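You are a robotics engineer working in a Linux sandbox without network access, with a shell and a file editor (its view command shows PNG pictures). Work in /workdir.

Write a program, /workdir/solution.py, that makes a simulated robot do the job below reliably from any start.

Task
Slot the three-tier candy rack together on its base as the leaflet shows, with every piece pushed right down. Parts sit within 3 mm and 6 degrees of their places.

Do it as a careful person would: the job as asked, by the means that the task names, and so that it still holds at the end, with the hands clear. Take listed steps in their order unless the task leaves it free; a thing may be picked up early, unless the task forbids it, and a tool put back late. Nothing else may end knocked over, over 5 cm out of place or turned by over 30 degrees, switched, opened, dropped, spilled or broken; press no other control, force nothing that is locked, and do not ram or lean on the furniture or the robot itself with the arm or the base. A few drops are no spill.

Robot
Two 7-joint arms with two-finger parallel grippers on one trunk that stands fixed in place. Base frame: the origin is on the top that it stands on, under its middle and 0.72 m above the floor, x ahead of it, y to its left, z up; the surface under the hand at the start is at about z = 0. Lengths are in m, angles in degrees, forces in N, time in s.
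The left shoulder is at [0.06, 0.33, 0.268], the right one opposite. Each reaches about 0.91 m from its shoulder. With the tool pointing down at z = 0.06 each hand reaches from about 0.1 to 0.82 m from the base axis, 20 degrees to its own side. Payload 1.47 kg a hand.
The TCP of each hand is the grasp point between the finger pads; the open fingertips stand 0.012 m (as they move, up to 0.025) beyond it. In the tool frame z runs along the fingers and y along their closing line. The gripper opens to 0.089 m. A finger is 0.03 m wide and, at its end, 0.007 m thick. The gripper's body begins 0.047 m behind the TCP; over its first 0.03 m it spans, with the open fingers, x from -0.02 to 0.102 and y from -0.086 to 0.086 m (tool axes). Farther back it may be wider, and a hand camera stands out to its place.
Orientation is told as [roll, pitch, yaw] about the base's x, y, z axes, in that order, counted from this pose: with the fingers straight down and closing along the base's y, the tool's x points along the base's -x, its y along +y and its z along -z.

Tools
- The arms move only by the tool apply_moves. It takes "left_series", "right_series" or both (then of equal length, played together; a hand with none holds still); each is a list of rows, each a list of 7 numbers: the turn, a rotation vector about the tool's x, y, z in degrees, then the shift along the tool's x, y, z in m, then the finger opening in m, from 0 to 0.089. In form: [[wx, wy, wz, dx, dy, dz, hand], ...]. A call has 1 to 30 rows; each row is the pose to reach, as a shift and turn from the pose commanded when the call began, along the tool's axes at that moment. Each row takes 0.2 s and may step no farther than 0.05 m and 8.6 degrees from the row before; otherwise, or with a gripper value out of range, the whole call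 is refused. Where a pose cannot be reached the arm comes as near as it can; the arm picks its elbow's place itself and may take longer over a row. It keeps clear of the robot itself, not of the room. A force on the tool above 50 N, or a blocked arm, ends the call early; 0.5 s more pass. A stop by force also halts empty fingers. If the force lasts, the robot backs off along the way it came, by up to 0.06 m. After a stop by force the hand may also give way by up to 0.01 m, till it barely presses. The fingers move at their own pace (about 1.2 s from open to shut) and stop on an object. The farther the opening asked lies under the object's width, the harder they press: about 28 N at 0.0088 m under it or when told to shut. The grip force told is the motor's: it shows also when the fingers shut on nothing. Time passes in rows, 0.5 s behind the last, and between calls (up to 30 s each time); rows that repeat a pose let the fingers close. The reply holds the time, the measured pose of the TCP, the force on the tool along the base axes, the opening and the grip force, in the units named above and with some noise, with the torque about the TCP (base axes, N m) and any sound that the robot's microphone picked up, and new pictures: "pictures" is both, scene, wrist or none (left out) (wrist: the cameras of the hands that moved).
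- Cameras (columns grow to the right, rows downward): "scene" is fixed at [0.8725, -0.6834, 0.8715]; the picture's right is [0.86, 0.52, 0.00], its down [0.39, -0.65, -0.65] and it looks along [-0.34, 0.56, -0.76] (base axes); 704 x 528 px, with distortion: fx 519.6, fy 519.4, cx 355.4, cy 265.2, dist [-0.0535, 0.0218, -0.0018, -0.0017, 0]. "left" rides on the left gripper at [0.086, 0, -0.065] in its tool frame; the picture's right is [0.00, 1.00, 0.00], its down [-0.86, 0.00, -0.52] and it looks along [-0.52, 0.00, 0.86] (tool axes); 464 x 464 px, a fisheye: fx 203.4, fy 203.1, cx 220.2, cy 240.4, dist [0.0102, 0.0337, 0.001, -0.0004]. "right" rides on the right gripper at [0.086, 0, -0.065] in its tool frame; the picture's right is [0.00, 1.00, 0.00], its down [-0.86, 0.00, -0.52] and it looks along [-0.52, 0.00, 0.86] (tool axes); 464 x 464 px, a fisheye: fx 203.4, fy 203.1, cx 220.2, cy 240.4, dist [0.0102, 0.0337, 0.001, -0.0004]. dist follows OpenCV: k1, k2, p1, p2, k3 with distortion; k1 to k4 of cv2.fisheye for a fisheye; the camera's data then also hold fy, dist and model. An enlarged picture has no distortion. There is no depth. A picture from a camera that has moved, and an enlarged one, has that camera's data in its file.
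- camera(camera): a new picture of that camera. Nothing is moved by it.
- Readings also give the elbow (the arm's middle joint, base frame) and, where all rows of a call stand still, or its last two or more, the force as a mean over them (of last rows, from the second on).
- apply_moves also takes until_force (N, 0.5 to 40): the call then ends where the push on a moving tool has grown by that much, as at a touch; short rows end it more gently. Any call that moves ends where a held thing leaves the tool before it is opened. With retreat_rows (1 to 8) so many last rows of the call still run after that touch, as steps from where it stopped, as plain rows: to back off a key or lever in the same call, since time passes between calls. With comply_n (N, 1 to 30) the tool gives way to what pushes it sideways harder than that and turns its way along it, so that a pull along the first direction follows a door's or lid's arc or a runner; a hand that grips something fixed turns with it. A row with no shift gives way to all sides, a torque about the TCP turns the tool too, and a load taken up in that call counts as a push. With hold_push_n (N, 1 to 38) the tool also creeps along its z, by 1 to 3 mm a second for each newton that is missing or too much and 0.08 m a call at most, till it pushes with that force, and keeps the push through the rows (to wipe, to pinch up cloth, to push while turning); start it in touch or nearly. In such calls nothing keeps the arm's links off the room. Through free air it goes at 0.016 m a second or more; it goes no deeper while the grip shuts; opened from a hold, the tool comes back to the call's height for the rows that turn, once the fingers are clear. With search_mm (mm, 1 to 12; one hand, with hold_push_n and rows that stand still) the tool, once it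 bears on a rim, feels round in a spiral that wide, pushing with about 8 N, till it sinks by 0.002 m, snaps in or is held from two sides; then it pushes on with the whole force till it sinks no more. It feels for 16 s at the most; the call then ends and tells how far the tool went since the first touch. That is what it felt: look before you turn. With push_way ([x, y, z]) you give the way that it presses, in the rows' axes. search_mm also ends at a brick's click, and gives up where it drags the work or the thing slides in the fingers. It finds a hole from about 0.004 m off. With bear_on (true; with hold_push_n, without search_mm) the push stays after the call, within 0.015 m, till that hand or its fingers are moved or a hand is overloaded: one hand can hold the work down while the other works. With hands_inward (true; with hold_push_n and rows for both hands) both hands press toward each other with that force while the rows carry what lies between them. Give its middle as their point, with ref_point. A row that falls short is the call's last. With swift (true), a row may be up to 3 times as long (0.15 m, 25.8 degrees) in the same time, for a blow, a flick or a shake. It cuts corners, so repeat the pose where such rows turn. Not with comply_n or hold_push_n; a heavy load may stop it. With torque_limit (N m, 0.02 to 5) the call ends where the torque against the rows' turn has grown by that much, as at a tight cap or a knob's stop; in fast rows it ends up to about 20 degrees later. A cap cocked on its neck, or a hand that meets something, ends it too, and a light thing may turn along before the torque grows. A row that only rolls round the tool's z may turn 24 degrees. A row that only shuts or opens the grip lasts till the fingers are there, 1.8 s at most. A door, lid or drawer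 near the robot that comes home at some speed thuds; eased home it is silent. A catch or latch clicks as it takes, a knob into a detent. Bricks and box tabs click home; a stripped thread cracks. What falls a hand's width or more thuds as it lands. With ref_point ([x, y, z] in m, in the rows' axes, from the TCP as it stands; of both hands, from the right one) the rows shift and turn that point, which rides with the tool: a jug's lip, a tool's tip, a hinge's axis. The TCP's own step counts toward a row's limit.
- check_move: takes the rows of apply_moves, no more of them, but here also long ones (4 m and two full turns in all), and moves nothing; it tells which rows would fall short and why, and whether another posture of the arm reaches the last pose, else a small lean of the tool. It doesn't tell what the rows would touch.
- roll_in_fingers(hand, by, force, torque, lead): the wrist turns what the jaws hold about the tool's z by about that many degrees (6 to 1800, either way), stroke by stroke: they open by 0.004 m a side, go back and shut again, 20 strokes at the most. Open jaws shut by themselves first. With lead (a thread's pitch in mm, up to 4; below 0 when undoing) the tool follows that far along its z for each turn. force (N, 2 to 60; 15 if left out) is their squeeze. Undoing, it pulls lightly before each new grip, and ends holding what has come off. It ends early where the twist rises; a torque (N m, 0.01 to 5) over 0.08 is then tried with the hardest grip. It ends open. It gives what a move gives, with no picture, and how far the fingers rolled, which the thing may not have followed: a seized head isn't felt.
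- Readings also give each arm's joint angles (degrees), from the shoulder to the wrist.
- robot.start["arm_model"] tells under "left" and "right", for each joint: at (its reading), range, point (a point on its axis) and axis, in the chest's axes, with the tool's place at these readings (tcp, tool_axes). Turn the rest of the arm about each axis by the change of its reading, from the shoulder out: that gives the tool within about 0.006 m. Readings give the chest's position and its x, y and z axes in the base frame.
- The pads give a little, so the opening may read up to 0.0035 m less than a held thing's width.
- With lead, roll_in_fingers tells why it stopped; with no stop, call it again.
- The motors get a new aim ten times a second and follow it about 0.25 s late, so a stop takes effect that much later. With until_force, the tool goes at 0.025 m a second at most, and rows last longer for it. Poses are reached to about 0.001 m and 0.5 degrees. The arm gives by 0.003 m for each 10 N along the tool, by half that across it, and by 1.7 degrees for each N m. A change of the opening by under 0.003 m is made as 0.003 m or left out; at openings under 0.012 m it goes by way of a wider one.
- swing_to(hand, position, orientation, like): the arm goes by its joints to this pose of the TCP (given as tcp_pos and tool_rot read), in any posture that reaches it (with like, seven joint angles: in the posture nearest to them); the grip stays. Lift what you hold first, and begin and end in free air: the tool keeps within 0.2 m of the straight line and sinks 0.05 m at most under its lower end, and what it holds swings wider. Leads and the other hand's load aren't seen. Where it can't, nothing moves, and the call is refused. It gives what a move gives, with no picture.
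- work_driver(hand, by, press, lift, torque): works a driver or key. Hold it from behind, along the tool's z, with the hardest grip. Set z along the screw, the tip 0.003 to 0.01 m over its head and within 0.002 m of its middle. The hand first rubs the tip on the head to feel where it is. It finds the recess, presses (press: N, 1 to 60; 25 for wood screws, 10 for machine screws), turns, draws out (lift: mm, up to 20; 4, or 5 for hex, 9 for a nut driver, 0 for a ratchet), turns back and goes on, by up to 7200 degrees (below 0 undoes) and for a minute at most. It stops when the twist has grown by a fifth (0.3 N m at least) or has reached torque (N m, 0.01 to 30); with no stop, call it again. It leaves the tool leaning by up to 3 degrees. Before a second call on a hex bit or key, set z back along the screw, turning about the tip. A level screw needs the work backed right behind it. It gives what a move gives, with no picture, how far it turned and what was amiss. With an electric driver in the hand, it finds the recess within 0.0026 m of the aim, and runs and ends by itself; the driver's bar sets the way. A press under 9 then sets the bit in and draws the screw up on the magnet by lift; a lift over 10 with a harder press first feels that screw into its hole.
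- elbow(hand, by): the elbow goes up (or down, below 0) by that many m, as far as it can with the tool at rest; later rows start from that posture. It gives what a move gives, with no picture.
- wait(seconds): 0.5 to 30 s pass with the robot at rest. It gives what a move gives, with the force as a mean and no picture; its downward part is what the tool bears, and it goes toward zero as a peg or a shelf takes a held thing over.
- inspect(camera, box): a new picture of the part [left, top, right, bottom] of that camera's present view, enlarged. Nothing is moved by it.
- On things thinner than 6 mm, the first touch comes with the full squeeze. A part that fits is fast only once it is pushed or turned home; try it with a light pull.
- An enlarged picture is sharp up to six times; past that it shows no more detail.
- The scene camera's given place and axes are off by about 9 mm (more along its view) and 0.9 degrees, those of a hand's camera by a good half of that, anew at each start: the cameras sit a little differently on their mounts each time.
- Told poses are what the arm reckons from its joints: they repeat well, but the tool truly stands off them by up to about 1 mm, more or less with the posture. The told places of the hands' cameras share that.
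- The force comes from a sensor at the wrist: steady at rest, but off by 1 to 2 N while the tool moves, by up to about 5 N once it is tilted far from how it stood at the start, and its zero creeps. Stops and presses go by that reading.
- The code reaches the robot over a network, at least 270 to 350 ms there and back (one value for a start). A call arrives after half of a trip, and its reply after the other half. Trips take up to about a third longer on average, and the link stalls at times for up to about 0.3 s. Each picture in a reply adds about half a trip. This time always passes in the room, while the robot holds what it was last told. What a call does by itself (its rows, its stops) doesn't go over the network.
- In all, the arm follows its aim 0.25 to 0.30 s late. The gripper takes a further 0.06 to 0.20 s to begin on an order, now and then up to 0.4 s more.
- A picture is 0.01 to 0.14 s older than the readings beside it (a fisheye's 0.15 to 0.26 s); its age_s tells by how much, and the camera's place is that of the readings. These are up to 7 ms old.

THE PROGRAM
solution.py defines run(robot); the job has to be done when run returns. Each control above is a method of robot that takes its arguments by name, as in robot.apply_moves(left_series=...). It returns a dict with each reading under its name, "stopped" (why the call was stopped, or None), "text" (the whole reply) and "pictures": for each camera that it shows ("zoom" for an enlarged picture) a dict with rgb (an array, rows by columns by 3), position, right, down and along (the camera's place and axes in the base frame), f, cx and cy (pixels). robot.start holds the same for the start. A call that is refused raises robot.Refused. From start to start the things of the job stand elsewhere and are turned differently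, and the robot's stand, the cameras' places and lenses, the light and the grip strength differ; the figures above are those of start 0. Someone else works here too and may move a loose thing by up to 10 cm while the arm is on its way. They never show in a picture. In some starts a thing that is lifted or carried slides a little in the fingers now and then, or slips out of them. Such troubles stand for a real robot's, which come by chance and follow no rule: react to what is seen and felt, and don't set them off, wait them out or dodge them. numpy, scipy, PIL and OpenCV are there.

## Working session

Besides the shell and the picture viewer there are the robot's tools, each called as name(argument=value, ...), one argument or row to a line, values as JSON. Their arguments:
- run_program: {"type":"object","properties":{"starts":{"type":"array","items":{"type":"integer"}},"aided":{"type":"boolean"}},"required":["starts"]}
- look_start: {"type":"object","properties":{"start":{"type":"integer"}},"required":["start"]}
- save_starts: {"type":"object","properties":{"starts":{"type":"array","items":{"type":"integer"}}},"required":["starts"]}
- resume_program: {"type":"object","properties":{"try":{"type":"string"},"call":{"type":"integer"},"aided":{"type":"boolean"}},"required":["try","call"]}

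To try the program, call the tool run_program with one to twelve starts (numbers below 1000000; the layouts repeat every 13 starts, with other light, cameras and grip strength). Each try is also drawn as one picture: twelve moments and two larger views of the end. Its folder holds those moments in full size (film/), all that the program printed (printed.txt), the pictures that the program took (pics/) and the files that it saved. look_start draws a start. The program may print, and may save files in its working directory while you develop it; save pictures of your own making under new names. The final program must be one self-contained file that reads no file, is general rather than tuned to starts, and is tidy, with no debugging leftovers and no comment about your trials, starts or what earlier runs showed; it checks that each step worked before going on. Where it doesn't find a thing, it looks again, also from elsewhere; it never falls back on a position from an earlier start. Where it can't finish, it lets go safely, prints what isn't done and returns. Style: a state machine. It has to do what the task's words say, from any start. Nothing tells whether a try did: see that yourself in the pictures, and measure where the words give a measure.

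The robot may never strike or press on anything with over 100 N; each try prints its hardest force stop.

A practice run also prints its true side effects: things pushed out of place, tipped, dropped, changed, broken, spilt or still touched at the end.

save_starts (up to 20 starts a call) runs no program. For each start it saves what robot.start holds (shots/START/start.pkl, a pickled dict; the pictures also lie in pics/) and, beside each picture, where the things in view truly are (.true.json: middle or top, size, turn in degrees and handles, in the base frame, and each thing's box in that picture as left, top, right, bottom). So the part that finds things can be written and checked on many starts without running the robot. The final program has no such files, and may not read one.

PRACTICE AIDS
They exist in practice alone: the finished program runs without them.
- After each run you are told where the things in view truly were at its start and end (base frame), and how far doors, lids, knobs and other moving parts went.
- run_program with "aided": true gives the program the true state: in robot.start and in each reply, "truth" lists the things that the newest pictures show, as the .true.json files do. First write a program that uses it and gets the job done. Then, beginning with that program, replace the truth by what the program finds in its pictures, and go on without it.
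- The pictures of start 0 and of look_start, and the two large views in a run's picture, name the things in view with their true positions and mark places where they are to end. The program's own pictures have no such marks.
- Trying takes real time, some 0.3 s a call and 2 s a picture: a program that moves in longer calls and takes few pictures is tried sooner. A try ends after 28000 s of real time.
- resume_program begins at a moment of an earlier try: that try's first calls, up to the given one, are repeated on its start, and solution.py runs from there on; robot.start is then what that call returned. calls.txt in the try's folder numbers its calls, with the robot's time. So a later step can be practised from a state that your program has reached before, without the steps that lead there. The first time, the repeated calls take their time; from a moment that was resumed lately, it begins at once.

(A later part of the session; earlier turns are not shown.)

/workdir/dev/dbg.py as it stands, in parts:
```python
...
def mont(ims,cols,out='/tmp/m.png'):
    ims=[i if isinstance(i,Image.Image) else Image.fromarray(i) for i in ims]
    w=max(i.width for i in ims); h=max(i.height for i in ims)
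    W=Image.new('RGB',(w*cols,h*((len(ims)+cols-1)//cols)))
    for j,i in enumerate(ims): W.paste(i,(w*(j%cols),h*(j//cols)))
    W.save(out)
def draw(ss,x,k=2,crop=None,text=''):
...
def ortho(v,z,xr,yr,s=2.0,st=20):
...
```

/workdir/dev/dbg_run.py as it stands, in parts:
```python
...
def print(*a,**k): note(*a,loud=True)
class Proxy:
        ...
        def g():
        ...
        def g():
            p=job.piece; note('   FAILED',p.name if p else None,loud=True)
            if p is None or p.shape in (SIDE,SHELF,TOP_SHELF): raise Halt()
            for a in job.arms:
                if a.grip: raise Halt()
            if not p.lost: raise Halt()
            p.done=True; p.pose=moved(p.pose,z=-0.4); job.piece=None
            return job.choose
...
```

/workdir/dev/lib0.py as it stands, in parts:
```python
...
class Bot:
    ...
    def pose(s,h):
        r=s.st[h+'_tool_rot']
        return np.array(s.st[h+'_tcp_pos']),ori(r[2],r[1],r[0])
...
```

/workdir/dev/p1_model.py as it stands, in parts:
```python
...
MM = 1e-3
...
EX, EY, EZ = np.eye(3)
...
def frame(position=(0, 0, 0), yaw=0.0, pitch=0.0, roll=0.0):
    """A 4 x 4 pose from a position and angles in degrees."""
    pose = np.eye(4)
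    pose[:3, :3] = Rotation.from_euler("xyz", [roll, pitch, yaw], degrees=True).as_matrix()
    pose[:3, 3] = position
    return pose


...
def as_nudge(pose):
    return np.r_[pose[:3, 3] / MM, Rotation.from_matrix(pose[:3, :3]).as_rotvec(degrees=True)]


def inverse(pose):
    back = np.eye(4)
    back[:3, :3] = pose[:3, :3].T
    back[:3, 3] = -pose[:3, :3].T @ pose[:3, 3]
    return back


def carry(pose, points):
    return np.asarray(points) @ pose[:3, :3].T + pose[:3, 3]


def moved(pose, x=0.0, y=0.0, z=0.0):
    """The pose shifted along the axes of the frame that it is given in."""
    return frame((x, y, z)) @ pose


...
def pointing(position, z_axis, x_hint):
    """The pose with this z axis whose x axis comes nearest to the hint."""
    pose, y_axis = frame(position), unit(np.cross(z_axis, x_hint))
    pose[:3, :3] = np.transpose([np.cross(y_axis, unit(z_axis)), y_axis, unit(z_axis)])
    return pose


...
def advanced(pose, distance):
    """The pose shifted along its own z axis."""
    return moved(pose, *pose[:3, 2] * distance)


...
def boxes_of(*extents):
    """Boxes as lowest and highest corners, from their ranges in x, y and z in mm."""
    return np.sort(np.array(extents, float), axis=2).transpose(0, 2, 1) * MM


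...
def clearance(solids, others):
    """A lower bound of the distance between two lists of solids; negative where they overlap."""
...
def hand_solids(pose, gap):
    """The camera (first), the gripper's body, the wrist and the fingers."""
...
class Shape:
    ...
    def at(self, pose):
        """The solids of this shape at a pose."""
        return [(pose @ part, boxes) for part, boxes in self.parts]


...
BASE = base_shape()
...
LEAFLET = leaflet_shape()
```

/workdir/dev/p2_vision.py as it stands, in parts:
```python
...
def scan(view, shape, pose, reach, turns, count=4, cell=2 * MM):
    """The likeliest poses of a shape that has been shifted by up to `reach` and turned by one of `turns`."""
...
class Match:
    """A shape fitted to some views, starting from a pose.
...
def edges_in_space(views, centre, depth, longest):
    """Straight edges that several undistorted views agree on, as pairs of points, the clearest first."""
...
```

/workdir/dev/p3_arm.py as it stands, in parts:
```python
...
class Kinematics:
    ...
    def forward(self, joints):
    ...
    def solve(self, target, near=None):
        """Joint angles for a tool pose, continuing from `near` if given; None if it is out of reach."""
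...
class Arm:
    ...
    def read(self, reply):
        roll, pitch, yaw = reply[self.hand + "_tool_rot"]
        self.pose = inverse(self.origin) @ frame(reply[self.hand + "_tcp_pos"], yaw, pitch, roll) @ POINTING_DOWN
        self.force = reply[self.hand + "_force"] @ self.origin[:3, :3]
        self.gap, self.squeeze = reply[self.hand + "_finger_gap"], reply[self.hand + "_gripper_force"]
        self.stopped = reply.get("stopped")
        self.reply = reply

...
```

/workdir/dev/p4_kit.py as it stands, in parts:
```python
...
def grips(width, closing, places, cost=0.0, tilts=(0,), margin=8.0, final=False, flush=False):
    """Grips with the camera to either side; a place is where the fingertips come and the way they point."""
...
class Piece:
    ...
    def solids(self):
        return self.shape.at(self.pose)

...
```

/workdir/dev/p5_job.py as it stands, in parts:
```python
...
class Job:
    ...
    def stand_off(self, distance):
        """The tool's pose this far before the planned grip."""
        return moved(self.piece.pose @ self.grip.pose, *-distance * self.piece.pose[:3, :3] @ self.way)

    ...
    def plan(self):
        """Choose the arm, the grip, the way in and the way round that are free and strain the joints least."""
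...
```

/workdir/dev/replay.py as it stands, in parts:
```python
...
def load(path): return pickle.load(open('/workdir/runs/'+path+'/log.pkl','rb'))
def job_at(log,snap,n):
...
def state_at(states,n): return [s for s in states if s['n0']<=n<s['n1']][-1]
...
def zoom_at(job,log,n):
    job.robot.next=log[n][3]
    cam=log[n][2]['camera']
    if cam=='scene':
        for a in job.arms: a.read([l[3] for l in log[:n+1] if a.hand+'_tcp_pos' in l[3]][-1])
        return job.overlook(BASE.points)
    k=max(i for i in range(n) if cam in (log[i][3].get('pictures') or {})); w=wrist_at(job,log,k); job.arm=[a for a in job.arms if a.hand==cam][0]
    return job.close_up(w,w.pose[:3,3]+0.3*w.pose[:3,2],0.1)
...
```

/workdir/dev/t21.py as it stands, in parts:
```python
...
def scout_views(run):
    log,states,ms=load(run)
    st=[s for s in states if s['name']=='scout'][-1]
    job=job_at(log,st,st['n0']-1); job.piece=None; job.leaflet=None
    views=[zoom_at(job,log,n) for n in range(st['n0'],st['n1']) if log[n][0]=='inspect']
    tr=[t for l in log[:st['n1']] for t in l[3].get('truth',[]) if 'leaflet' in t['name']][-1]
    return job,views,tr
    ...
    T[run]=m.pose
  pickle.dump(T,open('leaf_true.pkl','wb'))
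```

```bash
cd /workdir/dev && grep -v "match\|measure" ../runs/018_start21/notes.txt | cut -c1-200 | sed -n 1,75p
```

```text
1 survey  0  cpu 3.2
1 calibrate  27.6 right mount [-4.95, -7.8, -6.98, 0.21, 0.55, -0.27] jig err [-0.24, 0.09, -1.33, -0.07, -0.07, -0.1] cpu 1.9
9 calibrate  52.5 left mount [-7.26, -6.92, 3.06, 0.04, 0.17, -0.25] jig err [-0.77, 0.2, -0.36, -0.11, -0.07, 0.15] cpu 1.7
17 scout  69.7 leaflet NONE cpu 10.3
30 register  83.2  cpu 2.1
32 choose  83.2  cpu 0.0
32 find left side 90.7 r [-129.8 -300.3   -1.2] [  0.   0. -90.]  true-est [-0.7  0.6  0.2] tilt 0 grip 8 w9 direct cpu 0.3
34 approach left side 93.1 r [-130.  -300.2   -1.1] [  0.   0. -90.]  true-est [-0.6  0.5  0.1] tilt 0 grip 8 w9 direct cpu 0.1
35 grasp left side 98.6 at [-129.5 -400.2   -1.1    0.1   -0.1  -90.1] F [-0.1 -0.6  0.4] true-est [-0.9  0.5  0.1] tilt 0 cpu 0.0
37 lift left side 103.6 at [-129.6 -400.8  148.6    0.1   -0.1  -90.1] F [-0.  -0.1 -1.1] true-est [-1.5  0.4  0.4] tilt 0 cpu 0.0
39 transport left side 108.0 at [  0.4   0.5 163.9  -0.3  -0.1  -0.1] F [-0.3 -0.1 -1.2] true-est [-0.8 -0.3 -0.9] tilt 0 cpu 1.7
41 align left side 114.5 at [ 0.1  0.7 23.4  0.  -0.2 -0.1] F [-0.  -0.3 -0.9] true-est [-0.3 -0.1 -0.4] tilt 0 cpu 1.6
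44 insert left side 121.3 at [-0.   0.9  0.3  0.  -0.  -0.1] F [ 0.1 -0.8  0.2] true-est [-0.4 -0.3 -0.3] tilt 0 cpu 0.0
46 release left side 125.2  true-est [-0.4  0.6  0. ] tilt 0 cpu 0.4
49 choose left side 125.2  cpu 0.0
49 find right side 133.0 r [ -78.1 -300.4   -0.6] [  0.   0. -90.]  true-est [-0.1  0.8 -0.4] tilt 0 grip 8 w9 direct cpu 0.3
52 approach right side 135.3 r [ -77.9 -300.1   -0.6] [  0.   0. -90.]  true-est [-0.3  0.5 -0.4] tilt 0 grip 8 w9 direct cpu 0.1
53 grasp right side 141.2 at [ -78.2 -199.7    0.5   -0.1   -0.2  -90. ] F [-0.3 -0.4 -0. ] true-est [-0.6 -0.8 -1.5] tilt 0 cpu 0.0
55 lift right side 145.4 at [ -78.3 -199.7  151.    -0.1   -0.3  -90. ] F [-0.1 -0.2 -1.4] true-est [-1.3 -0.2 -1. ] tilt 0 cpu 0.0
57 transport right side 149.5 at [ -1.    0.9 149.3   0.1   0.2   0. ] F [-0.  -0.3 -1. ] true-est [-0.3 -0.4 -0.3] tilt 0 cpu 1.5
59 align right side 156.0 at [-0.2  0.6 23.9 -0.   0.2  0. ] F [ 0.1 -0.4 -1.3] true-est [-0.5  0.5  0.1] tilt 0 cpu 1.6
62 insert right side 162.7 at [-0.3  0.8  0.1 -0.   0.1  0. ] F [ 0.  -1.3  1. ] true-est [-1.  -0.3 -0.1] tilt 0 cpu 0.0
64 release right side 166.5  true-est [-0.4 -0.3  0. ] tilt 0 cpu 0.4
67 choose right side 166.5  cpu 0.0
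67 find shelf 1 178.1 l [-47.4 298.7   4.5] [ 0.  0. 90.]  true-est [-1.8 -0.8 -0. ] tilt 0 grip 4 w55 direct cpu 0.3
71 approach shelf 1 180.4 l [-47.8 298.9   4.8] [ 0.  0. 90.]  true-est [-1.5 -1.  -0.3] tilt 0 grip 4 w55 direct cpu 0.1
72 grasp shelf 1 186.0 at [299.  109.1 -56.8  -0.    0.3  -0. ] F [-0.8 -0.9  0.4] true-est [-1.4 -0.4  2.3] tilt 0 cpu 0.0
74 lift shelf 1 190.2 at [299.2 109.5  93.3   0.1   0.3   0.1] F [ 0.1 -0.1 -1. ] true-est [-2.5 -0.7  1.2] tilt 0 cpu 0.0
76 transport shelf 1 194.0 at [ 0.4  0.2 95.  -0.1  0.   0.3] F [-0.1 -0.1 -0.9] true-est [-0.7  0.5 -0.5] tilt 0 cpu 1.8
78 align shelf 1 200.3 at [ 0.4  0.  33.4 -0.   0.  -0.2] F [-0.3  0.  -0.7] true-est [-0.2 -0.2  0.1] tilt 0 cpu 1.9
81 insert shelf 1 208.2 at [ 0.2 -0.3 -0.2 -0.  -0.1 -0.2] F [-0.4  0.3  0.6] true-est [-0.5 -0.1  0.7] tilt 0 cpu 0.0
83 release shelf 1 212.0  true-est [-0.2  0.1  0.5] tilt 0 cpu 0.3
86 choose shelf 1 212.0  cpu 0.0
   MOVED 86 find shelf 2 lane divider to [-130.5  391.9    4. ] 180 0 by 94
   MOVED 87 find shelf 2 candy rack leaflet to [-294.6  458.3  128. ] 190 53 by 88
   MOVED 88 find shelf 2 lane divider to [-130.5  346.6    4. ] 180 0 by 45
86 find shelf 2 226.4 l [122.9 301.    5.7] [ 0.  0. 90.]  true-est [-2.4 -0.3 -1.2] tilt 0 grip 12 w55 direct cpu 3.7
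92 approach shelf 2 230.3 l [122.  299.9   4.5] [ 0.  0. 90.]  true-est [-1.5  0.8 -0. ] tilt 0 grip 12 w55 direct cpu 0.1
93 grasp shelf 2 236.2 at [ 300.2 -121.1  -80.3   -0.1    0.    -0.2] F [-0.3  0.3 -0.3] true-est [-1.3 -0.3  0.8] tilt 0 cpu 0.0
95 lift shelf 2 240.3 at [ 296.9 -112.9   70.     0.     0.1   -0.2] F [-0.2  0.4 -1.5] true-est [-0.9 -0.5  0.5] tilt 0 cpu 0.0
97 transport shelf 2 244.0 at [ 0.6  0.7 70.8 -0.  -0.  -0.1] F [-0.1  0.4 -1.1] true-est [ 0.2 -0.4  0.7] tilt 0 cpu 2.1
99 align shelf 2 250.2 at [-0.1 -0.6 34.3 -0.   0.1  0. ] F [-0.4  0.3 -1. ] true-est [-0.3 -0.4  0.2] tilt 0 cpu 2.0
102 insert shelf 2 258.5 at [ 0.3 -0.3 -0.5 -0.  -0.   0. ] F [-0.8  0.1  0.2] true-est [-0.8 -0.2  1. ] tilt 0 cpu 0.0
104 release shelf 2 262.0  true-est [-0.4  0.1  0.5] tilt 0 cpu 0.3
107 choose shelf 2 262.0  cpu 0.0
107 find shelf 3 270.7 l [ 36.5 300.1   4.2] [ 0.  0. 90.]  true-est [-1.6 -0.1  0.3] tilt 0 grip 4 w55 direct cpu 0.4
110 approach shelf 3 273.1 l [ 37.1 300.4   5. ] [ 0.  0. 90.]  true-est [-2.1 -0.4 -0.5] tilt 0 grip 4 w55 direct cpu 0.1
111 grasp shelf 3 278.6 at [ 300.2  -98.9 -105.1   -0.     0.1   -0.2] F [-0.4  0.4 -0.2] true-est [-0.6 -0.3  0.6] tilt 0 cpu 0.0
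113 lift shelf 3 283.0 at [300.4 -98.3  44.4  -0.    0.1  -0.1] F [-0.8  0.6 -0.8] true-est [-1.3 -0.4  0.1] tilt 0 cpu 0.0
115 transport shelf 3 286.8 at [ 0.1  0.7 53.5 -0.   0.   0. ] F [-0.7  0.4 -1.1] true-est [ 0.1  0.1 -0. ] tilt 0 cpu 2.1
117 align shelf 3 293.0 at [-0.1 -0.  34.2 -0.1 -0.  -0. ] F [-0.5  0.5 -1. ] true-est [-0.7  0.2  0.3] tilt 0 cpu 2.3
120 insert shelf 3 301.6 at [ 0.  -0.2  0.  -0.1 -0.  -0.1] F [-0.8  0.1  0. ] true-est [-0.9  0.1  0.5] tilt 0 cpu 0.0
122 release shelf 3 305.1  true-est [ 0.1 -0.6  0.5] tilt 0 cpu 0.3
125 choose shelf 3 305.1  cpu 0.0
125 find lip 1 314.9 r [ 130.3 -301.2  -15.2] [ 0.  0. 90.]  true-est [-0.6  1.5  0.7] tilt 0 grip 3 w6 direct cpu 0.3
129 approach lip 1 317.3 r [ 130.  -300.6  -15.3] [ 0.  0. 90.]  true-est [-0.3  0.9  0.8] tilt 0 grip 3 w6 direct cpu 0.0
130 grasp lip 1 322.8 at [-301.   -36.3  -15.9   -0.     0.1   -0.3] F [-0.1 -0.2  0.1] true-est [-0.3  0.6  1. ] tilt 0 cpu 0.0
132 lift lip 1 327.0 at [-301.9  -36.7  134.3   -0.     0.2   -0.3] F [-0.  -0.4 -0.9] true-est [-0.   0.7  0.8] tilt 0 cpu 0.0
134 transport lip 1 330.5 at [  0.7  -2.2 134.2  -0.4  -0.1  -0.2] F [ 0.4 -0.3 -1. ] true-est [-0.7 -0.5 -0.1] tilt 0 cpu 2.1
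136 align lip 1 337.2 at [ 0.7 -1.2 68.5  0.2 -0.2  0.2] F [-0.1 -0.2 -0.8] true-est [ 0.  -0.4 -0.4] tilt 0 cpu 2.3
139 insert lip 1 349.5 at [ 1.1  0.6  0.   0.1 -0.2 -0. ] F [ 0.9 -0.4  0.8] true-est [-0.2 -0.1  0.1] tilt 0 cpu 0.0
142 release lip 1 353.3  true-est [-0.8  0.8  0.1] tilt 0 cpu 0.3
145 choose lip 1 353.3  cpu 0.0
145 find lip 2 361.6 r [  78.1 -301.3  -15.2] [ 0.  0. 90.]  true-est [-0.8  1.6  0.7] tilt 0 grip 3 w6 direct cpu 0.3
148 approach lip 2 364.0 r [  77.9 -300.7  -15.2] [ 0.  0. 90.]  true-est [-0.6  1.1  0.7] tilt 0 grip 3 w6 direct cpu 0.0
149 grasp lip 2 369.7 at [-300.8  -47.7  -40.7   -0.1    0.     0.1] F [-0.1 -0.1  0.1] true-est [-1.2  1.1  0.8] tilt 0 cpu 0.0
151 lift lip 2 374.6 at [-302.4  -47.2  109.1   -0.1    0.     0.1] F [ 0.5 -0.4 -0.3] true-est [-2.2  1.2 -0. ] tilt 0 cpu 0.0
153 transport lip 2 378.1 at [  1.   -2.7 109.3  -0.3   0.   -0.1] F [ 0.2 -0.5 -0.8] true-est [-0.7 -0.1 -1.2] tilt 0 cpu 2.4
155 align lip 2 384.8 at [-0.  -2.3 69.1 -0.2  0.1  0. ] F [-0.2  0.1 -1.1] true-est [-1.   0.1 -1. ] tilt 0 cpu 2.4
158 insert lip 2 397.1 at [-0.1 -0.6  0.9 -0.3 -0.   0. ] F [ 1.4 -0.8  0.7] true-est [-0.6  0.3 -0.8] tilt 1 cpu 0.0
161 release lip 2 400.6  true-est [-0.3  0.1  0.1] tilt 0 cpu 0.2
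164 choose lip 2 400.6  cpu 0.0
164 find lip 3 408.4 r [  26.3 -301.1  -15.2] [ 0.  0. 90.]  true-est [-1.3  1.5  0.7] tilt 0 grip 3 w6 direct cpu 0.3
167 approach lip 3 410.8 r [  26.1 -300.8  -15.3] [ 0.  0. 90.]  true-est [-1.1  1.1  0.8] tilt 0 grip 3 w6 direct cpu 0.0
168 grasp lip 3 416.4 at [-300.7  -58.3  -65.8   -0.2    0.     0.1] F [0.4 0.2 0.1] true-est [-2.2  1.   0.9] tilt 0 cpu 0.0
```

```bash
cd /workdir/dev && cat > t23.py <<'E'
exec(open('t21.py').read().split("if __name__")[0])
ims=[]
for k in (21,22):
    job,views,tr=scout_views('018_start%d'%k)
    ims.append(ortho(views[1],-29,(-800,300),(-100,800),s=0.65,st=100))
mont(ims,2)
E
python t23.py
```

```text
(no output)
```

View /tmp/m.png

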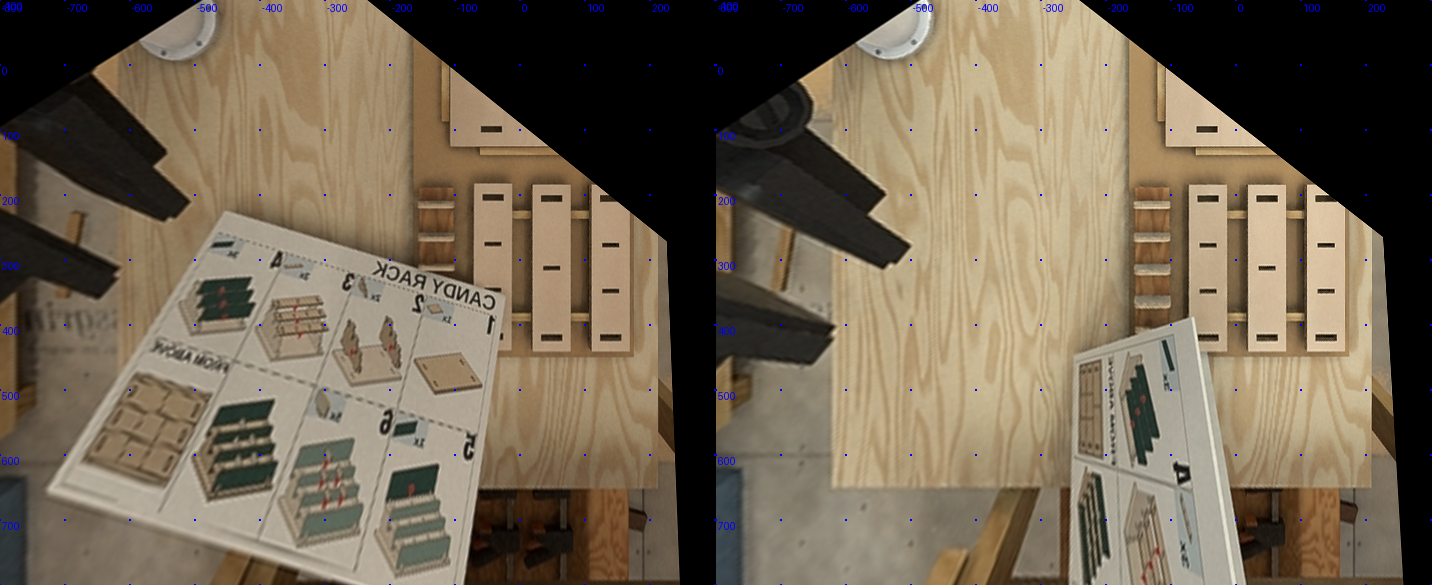

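```bash
cd /workdir/dev && cat > t24.py <<'E'
exec(open('t21.py').read().split("if __name__")[0])
T=pickle.load(open('leaf_true.pkl','rb'))
for k in (22,23,16):
    run='018_start%d'%k
    job,views,tr=scout_views(run); job.leaflet=T[run]
    print(k)
    for p in job.pieces:
        job.piece=p; t0=time.time()
        try:
            a=job.plan(); g=job.grip; s=p.pose@g.pose
            gap=min(clearance(hand_solids(job.stand_off(b),g.opening),LEAFLET.at(job.leaflet)) for b in (0,.04,.07,.15))
            if gap<0.08 or not job.direct: print('  ',p.name,a.hand,p.kind.grips.index(g),job.direct,'z',s[:3,2],'x',s[:3,0],'way',job.way,'gap %.0f'%(gap/MM),'q',a.chain.solve(s).round(),'t %.1f'%(time.time()-t0))
            job.arm=a
        except Trouble as e: print('  ',p.name,e)
        p.pose=p.goal; p.done=True
E
python t24.py; grep -h "leaflet" ../runs/018_start21/notes.txt | cut -c1-150
```

```text
22
   shelf 1 left 11 True z [ 0.    0.34 -0.94] x [0.   0.94 0.34] way [ 0.34  0.   -0.94] gap 27 q [ 15.  30.   0. 112. -34.  32.  88.] t 0.4
   shelf 2 left 4 True z [ 0.  0. -1.] x [-0. -1.  0.] way [-0. -0. -1.] gap 40 q [  12.   53.    0.   69.    0.   58. -123.] t 0.1
   divider 1 left 5 True z [ 0.26  0.   -0.97] x [0.97 0.   0.26] way [-0. -0. -1.] gap 27 q [  9.  13.   0. 136.  27.  20. -60.] t 0.2
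   divider 2 left 53 False z [ 0.87  0.   -0.5 ] x [0.5  0.   0.87] way [1. 0. 0.] gap 48 q [ -14.   20.    0.  139.  108.   51. -157.] t 5.3
   divider 3 left 11 True z [-0.5   0.   -0.87] x [ 0.87  0.   -0.5 ] way [-0.5   0.   -0.87] gap 12 q [ 10.  47.   0.  76. -17.  82. -29.] t 0.4
   divider 4 left 11 True z [-0.5   0.   -0.87] x [ 0.87  0.   -0.5 ] way [-0.5   0.   -0.87] gap 14 q [  7.  54.   0.  64. -18.  86. -33.] t 0.7
   divider 5 no hand can get at it
23
   divider 1 left 7 True z [ 0.  0. -1.] x [1. 0. 0.] way [-0. -0. -1.] gap 50 q [ 27.   4.   0. 146.  -0.  31.  27.] t 0.2
   divider 2 left 7 True z [ 0.  0. -1.] x [1. 0. 0.] way [-0. -0. -1.] gap 51 q [ 21.   1.   0. 150.  -0.  30.  21.] t 0.1
   divider 3 left 7 True z [ 0.  0. -1.] x [1. 0. 0.] way [-0. -0. -1.] gap 51 q [ 14.  -2.   0. 152.  -0.  29.  14.] t 0.1
   divider 4 left 7 True z [ 0.  0. -1.] x [1. 0. 0.] way [-0. -0. -1.] gap 52 q [  7.  -3.   0. 154.  -0.  29.   7.] t 0.1
   divider 5 left 7 True z [ 0.  0. -1.] x [1. 0. 0.] way [-0. -0. -1.] gap 53 q [ -1.  -3.   0. 154.  -0.  29.  -1.] t 0.1
16
   divider 1 left 7 True z [ 0.  0. -1.] x [1. 0. 0.] way [-0. -0. -1.] gap 71 q [ 27.   4.   0. 146.  -0.  30.  27.] t 0.3
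   divider 2 left 7 True z [ 0.  0. -1.] x [1. 0. 0.] way [-0. -0. -1.] gap 70 q [ 21.   1.   0. 150.  -0.  30.  21.] t 0.1
   divider 3 left 7 True z [ 0.  0. -1.] x [1. 0. 0.] way [-0. -0. -1.] gap 68 q [ 14.  -1.   0. 152.  -0.  29.  14.] t 0.1
   divider 4 left 7 True z [ 0.  0. -1.] x [1. 0. 0.] way [-0. -0. -1.] gap 67 q [  6.  -3.   0. 154.   0.  29.   6.] t 0.1
   divider 5 left 7 True z [ 0.  0. -1.] x [1. 0. 0.] way [-0. -0. -1.] gap 66 q [ -1.  -3.   0. 154.   0.  29.  -1.] t 0.1
17 scout  69.7 leaflet NONE cpu 10.3
   MOVED 87 find shelf 2 candy rack leaflet to [-294.6  458.3  128. ] 190 53 by 88
   MOVED 243 approach divider 3 candy rack leaflet to [-272.   394.7   60. ] 197 93 by 9
   MOVED 268 grasp divider 3 candy rack leaflet to [-272.   397.5   59. ] 197 94 by 3
   MOVED 306 grasp divider 3 candy rack leaflet to [-272.   401.8   59. ] 198 94 by 4
```

```bash
cd /workdir/dev && cat > t25.py <<'E'
exec(open('t21.py').read().split("if __name__")[0])
T=pickle.load(open('leaf_true.pkl','rb'))
f=frame(roll=60.3)
for k in (21,22):
    P=T['018_start%d'%k]
    for n,p in dict(fold=(0,0,0),top=305*f[:3,1],heel=(0,193,0)).items():
        print(k,n,[(carry(P,(np.array(p)+[x,0,0])*MM)/MM).round().tolist() for x in (-210,210)])
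log,states,ms=load('018_start22')
job,views,tr=scout_views('018_start22')
ims=[big(views[i],1) for i in (1,3)]+[Image.fromarray(log[0][3]['pictures']['scene']['rgb']).crop((240,0,704,464))]
mont(ims,3)
E
python t25.py
```

```text
21 fold [[-106.0, 590.0, 162.0], [-508.0, 468.0, 162.0]]
21 top [[-29.0, 338.0, 9.0], [-431.0, 216.0, 8.0]]
21 heel [[-106.0, 592.0, -31.0], [-508.0, 469.0, -31.0]]
22 fold [[-197.0, 772.0, 236.0], [-243.0, 429.0, -2.0]]
22 top [[-46.0, 608.0, 444.0], [-92.0, 265.0, 206.0]]
22 heel [[-6.0, 755.0, 223.0], [-51.0, 412.0, -14.0]]
```

View /tmp/m.png

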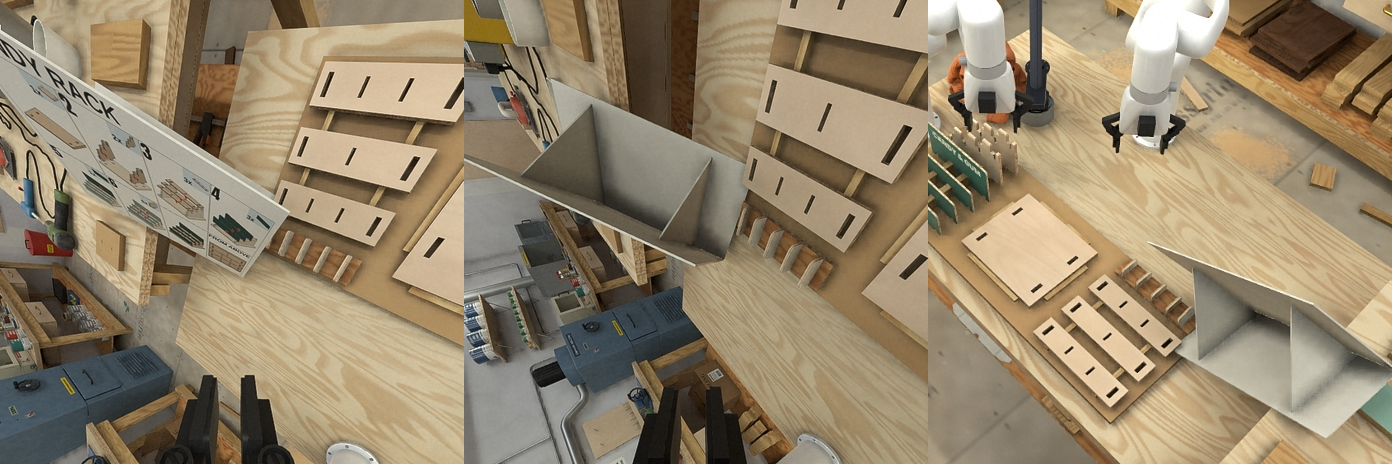

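```bash
cd /workdir/dev && cat > t26.py <<'E'
exec(open('t21.py').read().split("if __name__")[0])
T=pickle.load(open('leaf_true.pkl','rb'))
run='018_start22'
job,views,tr=scout_views(run); L=LEAFLET.at(T[run]); a=job.arms[1]
m=job.robot.start['arm_model']['left']; print(m['range']); 
q=np.array([0,0,0,0,0,0,0.]); P,pts,ax=a.chain.forward(q); print((pts-pts[0])/MM,ax,(P[:3,3]-pts[0])/MM)
for p in job.pieces[:9]: p.pose=p.goal
def forearm(q):
    P,pts,ax=a.chain.forward(q)
    return [(pointing(pts[5]-ax[5]*((pts[5]-pts[4])@ax[5]),ax[4],ax[5]),boxes_of(((-60,60),(-50,50),(-340,50))))]
for d in (13,12,11,10):
  p=job.piece=job.pieces[d]; job.leaflet=None; S=job.solids(); print(p.name)
  for x,z in ((0,6),(10,6),(14,10)):
    G=grips(6,EY,[((x,0,z),-EZ)],tilts=(30,45,60,70),final=True)
    for g in G:
        s=p.pose@g.pose; q=a.chain.solve(s)
        if q is None: continue
        c=[min(clearance(hand_solids(advanced(s,-b),0.016),O) for b in (0,0.03,0.07,0.15))/MM for O in (L,S)]
        if min(c)>3 and (x==0 or d==13): print('   ',x,z,'z',s[:3,2],'x',s[:3,0],np.round(c),'fore %.0f'%(clearance(forearm(q),L)/MM),q.round())
E
python t26.py
```

```text
[[-175.0, 175.0], [-116.0, 118.0], [-175.0, 175.0], [-3.0, 181.0], [-175.0, 175.0], [-95.0, 178.0], [-175.0, 175.0]]
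[[  0.     0.     0.  ]
 [  0.     0.     0.  ]
 [  0.48  -0.09 293.  ]
 [ 37.48  37.05 293.02]
 [-16.82 -18.   635.61]
 [-16.82 -18.   635.61]
 [-70.31 -71.93 732.7 ]] [[-0.    0.   -1.  ]
 [-0.71  0.71  0.  ]
 [-0.    0.   -1.  ]
 [-0.71  0.71  0.  ]
 [-0.    0.   -1.  ]
 [-0.71  0.71  0.  ]
 [-0.    0.   -1.  ]] [-70.14 -72.02 882.5 ]
divider 5
divider 4
    0 6 z [-0.5   0.   -0.87] x [ 0.87  0.   -0.5 ] [14.  5.] fore -27 [  7.  54.   0.  64. -18.  86. -33.]
divider 3
    0 6 z [ 0.94  0.   -0.34] x [0.34 0.   0.94] [20.  4.] fore 45 [ -19.   30.    0.  130.  108.   63. -160.]
    0 6 z [ 0.87  0.   -0.5 ] x [0.5  0.   0.87] [13.  4.] fore 17 [ -15.   25.    0.  130.  104.   50. -152.]
    0 6 z [ 0.71  0.   -0.71] x [-0.71  0.   -0.71] [5. 4.] fore -24 [ -7.  21.   0. 128.  91.  34.  46.]
    0 6 z [-0.5   0.   -0.87] x [ 0.87  0.   -0.5 ] [12.  5.] fore -10 [ 10.  47.   0.  76. -17.  82. -29.]
    0 6 z [-0.71  0.   -0.71] x [ 0.71  0.   -0.71] [44.  4.] fore 22 [ 14.  66.   0.  46. -23. 106. -30.]
divider 2
    0 6 z [ 0.94  0.   -0.34] x [0.34 0.   0.94] [54.  4.] fore 94 [ -16.   26.    0.  138.  112.   63. -164.]
    0 6 z [ 0.87  0.   -0.5 ] x [0.5  0.   0.87] [39.  4.] fore 60 [ -11.   20.    0.  137.  110.   50. -156.]
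    0 6 z [ 0.71  0.   -0.71] x [-0.71  0.   -0.71] [39.  4.] fore 23 [ -3.  17.   0. 135.  98.  32.  42.]
    0 6 z [ 0.71  0.   -0.71] x [0.71 0.   0.71] [28.  4.] fore 24 [  -3.   17.    0.  135.   98.   32. -138.]
    0 6 z [ 0.5   0.   -0.87] x [-0.87  0.   -0.5 ] [24.  5.] fore 15 [  3.  16.   0. 133.  69.  21.  74.]
    0 6 z [ 0.5   0.   -0.87] x [0.87 0.   0.5 ] [11.  5.] fore 16 [   3.   16.    0.  133.   69.   21. -106.]
    0 6 z [-0.5   0.   -0.87] x [-0.87  0.    0.5 ] [6. 5.] fore 9 [ 13.  42.   0.  85. -15.  79. 155.]
    0 6 z [-0.5   0.   -0.87] x [ 0.87  0.   -0.5 ] [9. 5.] fore 8 [ 13.  42.   0.  85. -15.  79. -25.]
    0 6 z [-0.71  0.   -0.71] x [ 0.71  0.   -0.71] [51.  4.] fore 43 [ 17.  58.   0.  61. -20. 101. -25.]
```

```bash
cd /workdir/dev && sed -i 's/,ax\[4\],ax\[5\]),boxes_of/,-ax[4],ax[5]),boxes_of/; /^m=job/d; /^q=np.array/d' t26.py && sed -i 's/        if q is None: continue/        if q is None:\n            if d==13 and x==0: print("   unreach",s[:3,2],s[:3,0])\n            continue/; s/if min(c)>3 and (x==0 or d==13)/if min(c)>(-15 if d==13 else 3) and (x==0 or d==13)/; s/tilts=(30,45,60,70)/tilts=(30,37,45,60,70)/; s/(13,12,11,10)/(13,12,11)/' t26.py && python t26.py
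```

```text
divider 5
    0 6 z [-0.5   0.   -0.87] x [ 0.87  0.   -0.5 ] [-15.   5.] fore -45 [  4.  64.   0.  46. -19.  93. -38.]
   unreach [-0.6  0.  -0.8] [-0.8  0.   0.6]
   unreach [-0.6  0.  -0.8] [ 0.8  0.  -0.6]
   unreach [-0.71  0.   -0.71] [-0.71  0.    0.71]
   unreach [-0.71  0.   -0.71] [ 0.71  0.   -0.71]
   unreach [-0.87  0.   -0.5 ] [-0.5   0.    0.87]
   unreach [-0.87  0.   -0.5 ] [ 0.5   0.   -0.87]
   unreach [-0.94  0.   -0.34] [-0.34  0.    0.94]
   unreach [-0.94  0.   -0.34] [ 0.34  0.   -0.94]
    10 6 z [-0.5   0.   -0.87] x [ 0.87  0.   -0.5 ] [-9.  5.] fore -39 [  5.  69.   0.  38. -19.  97. -38.]
    14 10 z [-0.5   0.   -0.87] x [ 0.87  0.   -0.5 ] [-7.  9.] fore -34 [  5.  71.   0.  33. -19.  99. -39.]
divider 4
    0 6 z [-0.5   0.   -0.87] x [ 0.87  0.   -0.5 ] [14.  5.] fore -27 [  7.  54.   0.  64. -18.  86. -33.]
    0 6 z [-0.6  0.  -0.8] x [ 0.8  0.  -0.6] [21.  5.] fore -10 [  9.  63.   0.  49. -21.  98. -34.]
divider 3
    0 6 z [ 0.94  0.   -0.34] x [0.34 0.   0.94] [20.  4.] fore 128 [ -19.   30.    0.  130.  108.   63. -160.]
    0 6 z [ 0.87  0.   -0.5 ] x [0.5  0.   0.87] [13.  4.] fore 113 [ -15.   25.    0.  130.  104.   50. -152.]
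    0 6 z [ 0.71  0.   -0.71] x [-0.71  0.   -0.71] [5. 4.] fore 98 [ -7.  21.   0. 128.  91.  34.  46.]
    0 6 z [-0.5   0.   -0.87] x [ 0.87  0.   -0.5 ] [12.  5.] fore -10 [ 10.  47.   0.  76. -17.  82. -29.]
    0 6 z [-0.6  0.  -0.8] x [ 0.8  0.  -0.6] [30.  5.] fore 9 [ 12.  55.   0.  64. -19.  93. -29.]
    0 6 z [-0.71  0.   -0.71] x [ 0.71  0.   -0.71] [44.  4.] fore 22 [ 14.  66.   0.  46. -23. 106. -30.]
```

```bash
cd /workdir/dev && cat > t27.py <<'E'
exec(open('replay.py').read())
log,states,ms=load('018_start21')
for n in (72,73,74,75,76,77,113,114): print(n,log[n][1],log[n][3]['left_force'],log[n][3]['left_moment'],log[n][3]['left_tcp_pos'])
print([t for t in log[0][3]['truth'] if 'leaflet' in t['name']], [t for t in log[0][3]['truth'] if 'shelf' in t['name']][0])
import json
for s in (8,21,34,47,60,73,9,22,35,48,61):
    for f in sorted(glob.glob('../shots/%d/pics/*scene.true.json'%s)):
        d=json.load(open(f)); d=d if isinstance(d,list) else d.get('things',d)
        print(s,[(t['centre'],t['yaw'],t['tilt']) for t in d if 'leaflet' in t['name']])
E
python t27.py
```

```text
72 grasp shelf 1 [-0.2, 0.1, -0.2] [0.0, -0.02, 0.01] [0.6579, 0.2528, 0.0369]
73 grasp shelf 1 [-1.2, -0.1, 0.4] [0.06, -0.16, 0.04] [0.6579, 0.2529, 0.0374]
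74 lift shelf 1 [-0.4, 0.0, -1.6] [-0.02, 0.0, 0.01] [0.6575, 0.2528, 0.0737]
75 lift shelf 1 [0.0, -0.2, -1.0] [0.04, 0.01, 0.0] [0.6574, 0.2532, 0.1875]
76 transport shelf 1 [-0.2, 0.0, -0.9] [0.0, -0.03, 0.0] [0.5251, -0.0359, 0.1875]Traceback (most recent call last):
  File "/workdir/dev/t27.py", line 3, in <module>
    for n in (72,73,74,75,76,77,113,114): print(n,log[n][1],log[n][3]['left_force'],log[n][3]['left_moment'],log[n][3]['left_tcp_pos'])
                                                            ~~~~~~~~~^^^^^^^^^^^^^^
KeyError: 'left_force'
```

```bash
cd /workdir/dev && sed -i 's/(72,73,74,75,76,77,113,114)/(92,94,95,96,110,112,113,114)/' t27.py && python t27.py
```

```text
92 approach shelf 2 [0.0, 0.3, -0.2] [-0.03, 0.0, 0.0] [0.7458, 0.0996, 0.1105]
94 grasp shelf 2 [0.0, 0.4, -0.3] [-0.03, 0.0, 0.02] [0.7441, 0.0994, 0.0401]
95 lift shelf 2 [-0.4, -0.1, -1.1] [0.01, -0.04, -0.01] [0.7443, 0.0996, 0.0758]
96 lift shelf 2 [0.1, 0.4, -1.5] [-0.08, 0.03, -0.01] [0.7361, 0.103, 0.1905]
110 approach shelf 3 [-0.1, 0.5, -0.2] [-0.06, -0.02, -0.01] [0.7183, 0.1945, 0.1072]
112 grasp shelf 3 [0.0, 0.5, -0.2] [-0.05, -0.06, 0.0] [0.7189, 0.1938, 0.0382]
113 lift shelf 3 [-0.6, 0.5, -0.6] [-0.07, -0.09, -0.01] [0.7189, 0.1943, 0.0743]
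114 lift shelf 3 [-0.2, 1.0, -0.8] [-0.13, -0.03, 0.0] [0.7187, 0.1943, 0.1877]
[{'name': 'candy rack leaflet', 'centre': [0.575, 0.482, 0.093], 'size': [0.42, 0.193, 0.265], 'yaw': 152.0, 'tilt': 92, 'foot_top_z': [-0.007, 0.193]}] {'name': 'slotted rack shelf', 'centre': [0.779, 0.134, 0.029], 'size': [0.24, 0.055, 0.009], 'yaw': 45.0, 'tilt': 0, 'foot_top_z': [0.024, 0.033]}
8 [([0.575, 0.482, 0.093], 152.0, 92)]
21 [([0.575, 0.482, 0.093], 152.0, 92)]
34 [([0.575, 0.482, 0.093], 152.0, 92)]
47 [([0.575, 0.482, 0.093], 152.0, 92)]
60 [([0.575, 0.482, 0.093], 152.0, 92)]
73 [([0.575, 0.482, 0.093], 152.0, 92)]
9 []
22 []
35 []
48 []
61 []
```

```bash
cd /workdir/dev && cat > t28.py <<'E'
exec(open('replay.py').read())
def show(run,ns):
    log,states,ms=load(run)
    for n in ns:
        name,tag,kw,r=log[n]; h=kw.get('hand') or ('left' if 'left_series' in kw else 'right')
        st=state_at(states,n); o=st['cal'][h][1]
        rows=kw.get(h+'_series')
        print(n,name,tag,h,'rows',len(rows) if rows else '', np.round(rows[-1],3) if rows else '',{k:v for k,v in kw.items() if 'series' not in k and k not in('pictures','hand','position','orientation','like')})
        if h+'_tcp_pos' in r: print('     ->',(carry(inverse(o),r[h+'_tcp_pos'])/MM).round(1),r[h+'_tool_rot'],'F',r[h+'_force'],'q',np.round(r[h+'_joint angles']),r['stopped'],'|',' '.join(l for l in r['text'].split('\n') if ':' not in l[:22])[:160])
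if __name__=='__main__': show('018_start'+sys.argv[1],range(int(sys.argv[2]),int(sys.argv[3])))
E
grep -n "cannot follow" -B3 ../runs/018_start19/notes.txt | cut -c1-140 | head -8; grep -n "cannot follow" -B2 ../runs/018_start22/notes.txt | cut -c1-140 | head -5
```

```text
145-      measure 208 slip [ 2.4 -0.3 -1.8 -0.  -0.6 -0. ] drift [ 0.5  0.3  0.2  0.1 -0.  -0. ] q 0.62
146-204 insert lip 3 513.1 at [-1.7 -0.2  1.2 -0.  -0.6 -1.1] F [-1.   5.2  7.4] true-est [-0.7 -0.6 -0.1] tilt 0 cpu 2.5
147-210 release lip 3 516.8  true-est [-0.5  0.1  0.1] tilt 0 cpu 0.0
148:lip 3: the right arm cannot follow its path
22-   TEXT 52 find right side right hand out of reach, approached as far as the arm can: row 4 (row 4: the arm is stretched; short by 0.008 
23-52 find right side 133.8 r [ -78. -300.   -1.] [  0.   0. -90.]  true-est [-0.2  0.3  0. ] tilt 0 grip 8 w9 direct cpu 0.5
24:right side: the right arm cannot follow its path
--
26-   TEXT 54 find right side right hand out of reach, approached as far as the arm can: row 1 (row 1: the arm is stretched; short by 0.041 
```

```bash
cd /workdir/dev && python t28.py 19 204 213; python t28.py 22 49 55
```

```text
204 apply_moves insert lip 3 right rows 4 [-0.05 -0.03 -0.   -0.    0.    0.01  0.  ] {'until_force': 6}
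     -> [-28.8  -2.3 189. ] [-0.1, 0.1, -135.3] F [0.1, 0.6, -0.5] q [ 29.  13.  14. 103.  -3.  64.  -1.] None | right joints allow a turn about the tool's z of: [180.0, -180.0]
205 apply_moves insert lip 3 right rows 1 [ 0.  0.  0. -0. -0.  0.  0.] {}
     -> [-31.6  -2.7 188.5] [-0.1, 0.1, -135.3] F [-0.2, 0.4, -0.1] q [ 29.  13.  14. 103.  -3.  64.  -0.] None | right joints allow a turn about the tool's z of: [180.0, -180.0]
206 apply_moves insert lip 3 right rows 30 [ 0.    0.    0.   -0.    0.    0.07  0.  ] {'until_force': 10, 'comply_n': 1.5}
     -> [-31.9  -1.5 145.3] [0.0, 0.3, -135.0] F [0.1, 0.1, -0.7] q [ 29.  16.  14. 107.  -4.  58.   0.] stopped in row 25 (right hand): the force on the tool changed by as much as was asked; the commanded pose now lies on the row's line, as far along as the tool got | right joints allow a turn about the tool's z of: [180.0, -180.0] stopped in row 25 (right hand): the force on the tool changed by as much as was asked; the comm
207 apply_moves insert lip 3 right rows 1 [0. 0. 0. 0. 0. 0. 0.] {}
     -> [-31.5  -1.1 146.7] [0.0, 0.4, -135.0] F [0.0, 0.4, -0.4] q [ 29.  15.  14. 107.  -4.  58.   0.] None | right joints allow a turn about the tool's z of: [180.0, -180.0]
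208 inspect insert lip 3 right rows   {'camera': 'scene', 'box': [263, 171, 406, 278]}
209 apply_moves insert lip 3 right rows 1 [0. 0. 0. 0. 0. 0. 0.] {'hold_push_n': 10, 'search_mm': 3, 'push_way': [-0.006315751112963809, 0.0007013897069373452, 0.9999798094663503]}
     -> [-30.8  -5.4 135.2] [0.1, 1.1, -136.1] F [3.0, 4.4, 7.4] q [ 29.  15.  14. 110.  -4.  55.   1.] None | right joints allow a turn about the tool's z of: [180.0, -210.0] the right tool went since the first touch: [-0.0027, -0.0037, 0.0004]
210 apply_moves release lip 3 right rows 1 [0.   0.   0.   0.   0.   0.   0.02] {}
     -> [-30.8  -5.  135.4] [0.1, 1.1, -136.2] F [-0.2, 0.5, 0.1] q [ 29.  15.  14. 110.  -4.  55.   1.] None | right joints allow a turn about the tool's z of: [180.0, -210.0]
211 apply_moves release lip 3 right rows 6 [ 0.    0.    0.    0.    0.   -0.07  0.02] {}
     -> [-29.8 -10.  198. ] [-0.1, 0.7, -137.2] F [-0.3, 0.4, 0.1] q [ 28.  11.  14. 104.  -3.  64.   1.] None | right joints allow a turn about the tool's z of: [170.0, -180.0]
212 wait recover lip 3 right rows   {'seconds': 1}
     -> [-29.8 -10.  197.9] [-0.1, 0.7, -137.2] F [-0.3, 0.5, 0.1] q [ 28.  11.  14. 104.  -3.  64.   1.] None | 
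49 apply_moves release left side right rows 1 [0.   0.   0.   0.   0.   0.   0.02] {}
     -> [ -0.4 100.3  85.9] [-0.2, 0.0, -45.3] F [-0.1, 0.3, 0.1] q [  51.   41.  -15.   79.   11.   62. -101.] None | right joints allow a turn about the tool's z of: [300.0, -80.0]
50 apply_moves release left side right rows 6 [ 0.    0.    0.    0.   -0.   -0.07  0.02] {}
     -> [ -0.6 100.3 155.8] [-0.2, 0.0, -45.3] F [0.0, 0.2, 0.0] q [  50.   37.  -15.   73.   10.   71. -100.] None | right joints allow a turn about the tool's z of: [290.0, -80.0]
51 inspect release left side right rows   {'camera': 'scene', 'box': [306, 211, 432, 305]}
52 apply_moves find right side right rows 9 [ 0.    0.    0.    0.   -0.   -0.37  0.02] {}
     -> [ -0.   99.8 312.5] [-0.1, 0.0, -45.3] F [0.0, 0.1, 0.1] q [ 43.  48. -12.  28.   9. 105. -98.] None | right hand out of reach, approached as far as the arm can: row 4 (row 4: the arm is stretched; short by 0.008 m and 0.0 degrees) right joints allow a turn about
53 wait recover right side right rows   {'seconds': 1}
     -> [ -0.1  99.7 312.6] [-0.2, 0.0, -45.2] F [0.1, 0.1, 0.0] q [ 43.  48. -12.  27.   9. 105. -98.] None | 
54 apply_moves find right side right rows 5 [ 0.    0.    0.    0.   -0.   -0.21  0.02] {}
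     -> [ -0.5  98.9 314.1] [-0.2, 0.0, -45.3] F [0.1, 0.2, 0.1] q [ 43.  48. -12.  26.   9. 106. -97.] None | right hand out of reach, approached as far as the arm can: row 1 (row 1: the arm is stretched; short by 0.041 m and 0.0 degrees) right joints allow a turn about
```

```bash
cd /workdir/dev && cat > t23.py <<'E'
exec(open('t21.py').read().split("if __name__")[0])
job,views,tr=scout_views('018_start20')
E=edges_in_space(views,np.array([-0.1,0.85,0.15]),0.4,1.5)
for a,b in E[:8]: print((a/MM).round(),(b/MM).round())
mont([ortho(views[i],180,(-800,300),(400,1300),s=0.6,st=100) for i in (1,3)],2)
E
python t23.py
```

```text
[-386.  647.  121.] [ 44. 649. 120.]
[-396.  659.  114.] [-46. 658. 114.]
[101. 652. -30.] [-262.  646.  -23.]
[-189. 1169.  228.] [-340. 1379.  181.]
[-262.  563.  -24.] [-404.  562.  236.]
[-388.  649.  120.] [-132.  658.  114.]
[100. 651. -28.] [-119.  647.  -26.]
[ 63. 646. -24.] [-201.  653.  -29.]
```

View /tmp/m.png

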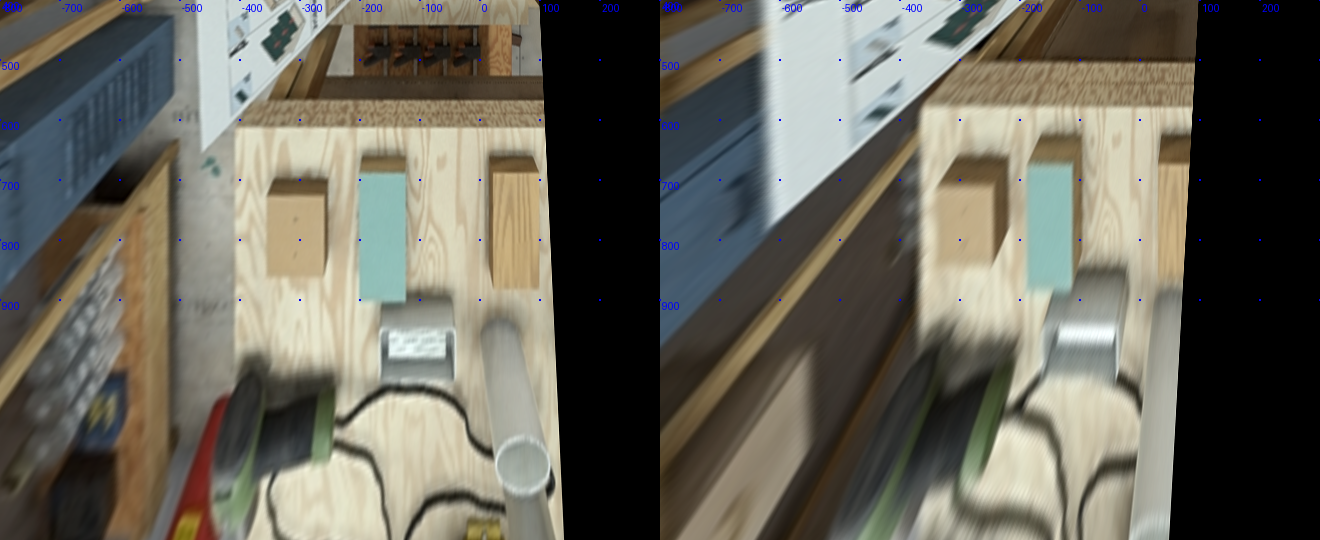

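```bash
cd /workdir/dev && cat > t29.py <<'E'
exec(open('replay.py').read())
log,states,ms=load('018_start20')
st=[s for s in states if s['name']=='register'][0]
job=job_at(log,st['before'],st['n1']-1); job.piece=None
job.scene.pose=inverse(job.arms[0].origin)@job.scene.told
view=zoom_at(job,log,st['n1']-1)
stock=[s for p in job.pieces for s in p.solids()]
ims=[]
for guess in scan(view,BASE,np.eye(4),0.08,range(-3,4),count=3):
    M=[Match([view],BASE,moved(guess,x,y),(10,10,20,1.5,1.5,2),stock,reaches=(12,8,4,2,1.5)) for x,y in itertools.product((-.004,0,.004),repeat=2)]
    print(as_nudge(guess),[(round(m.support,2),round(m.slots,2)) for m in M])
    m=max(M,key=lambda m:m.support+m.slots); print(as_nudge(m.pose)); ims.append(draw(m.sightings,m.change,k=1))
mont(ims[:2],2)
E
python t29.py
```

```text
[28.  0.  0.  0.  0.  1.] [(0.81, np.float64(0.75)), (0.64, np.float64(0.55)), (0.62, np.float64(0.54)), (0.8, np.float64(0.78)), (0.66, np.float64(0.43)), (0.65, np.float64(0.59)), (0.87, np.float64(0.79)), (0.87, np.float64(0.79)), (0.56, np.float64(0.53))]
[ 24.22 -21.91 -16.44   0.35   0.     0.92]
[28. 26.  0.  0.  0.  0.] [(0.39, np.float64(0.12)), (0.39, np.float64(0.12)), (0.37, np.float64(0.21)), (0.42, np.float64(0.2)), (0.35, np.float64(0.21)), (0.36, np.float64(0.27)), (0.43, np.float64(0.18)), (0.45, np.float64(0.19)), (0.41, np.float64(0.25))]
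[26.91 22.46 -7.11  0.5  -1.7   0.85]
```

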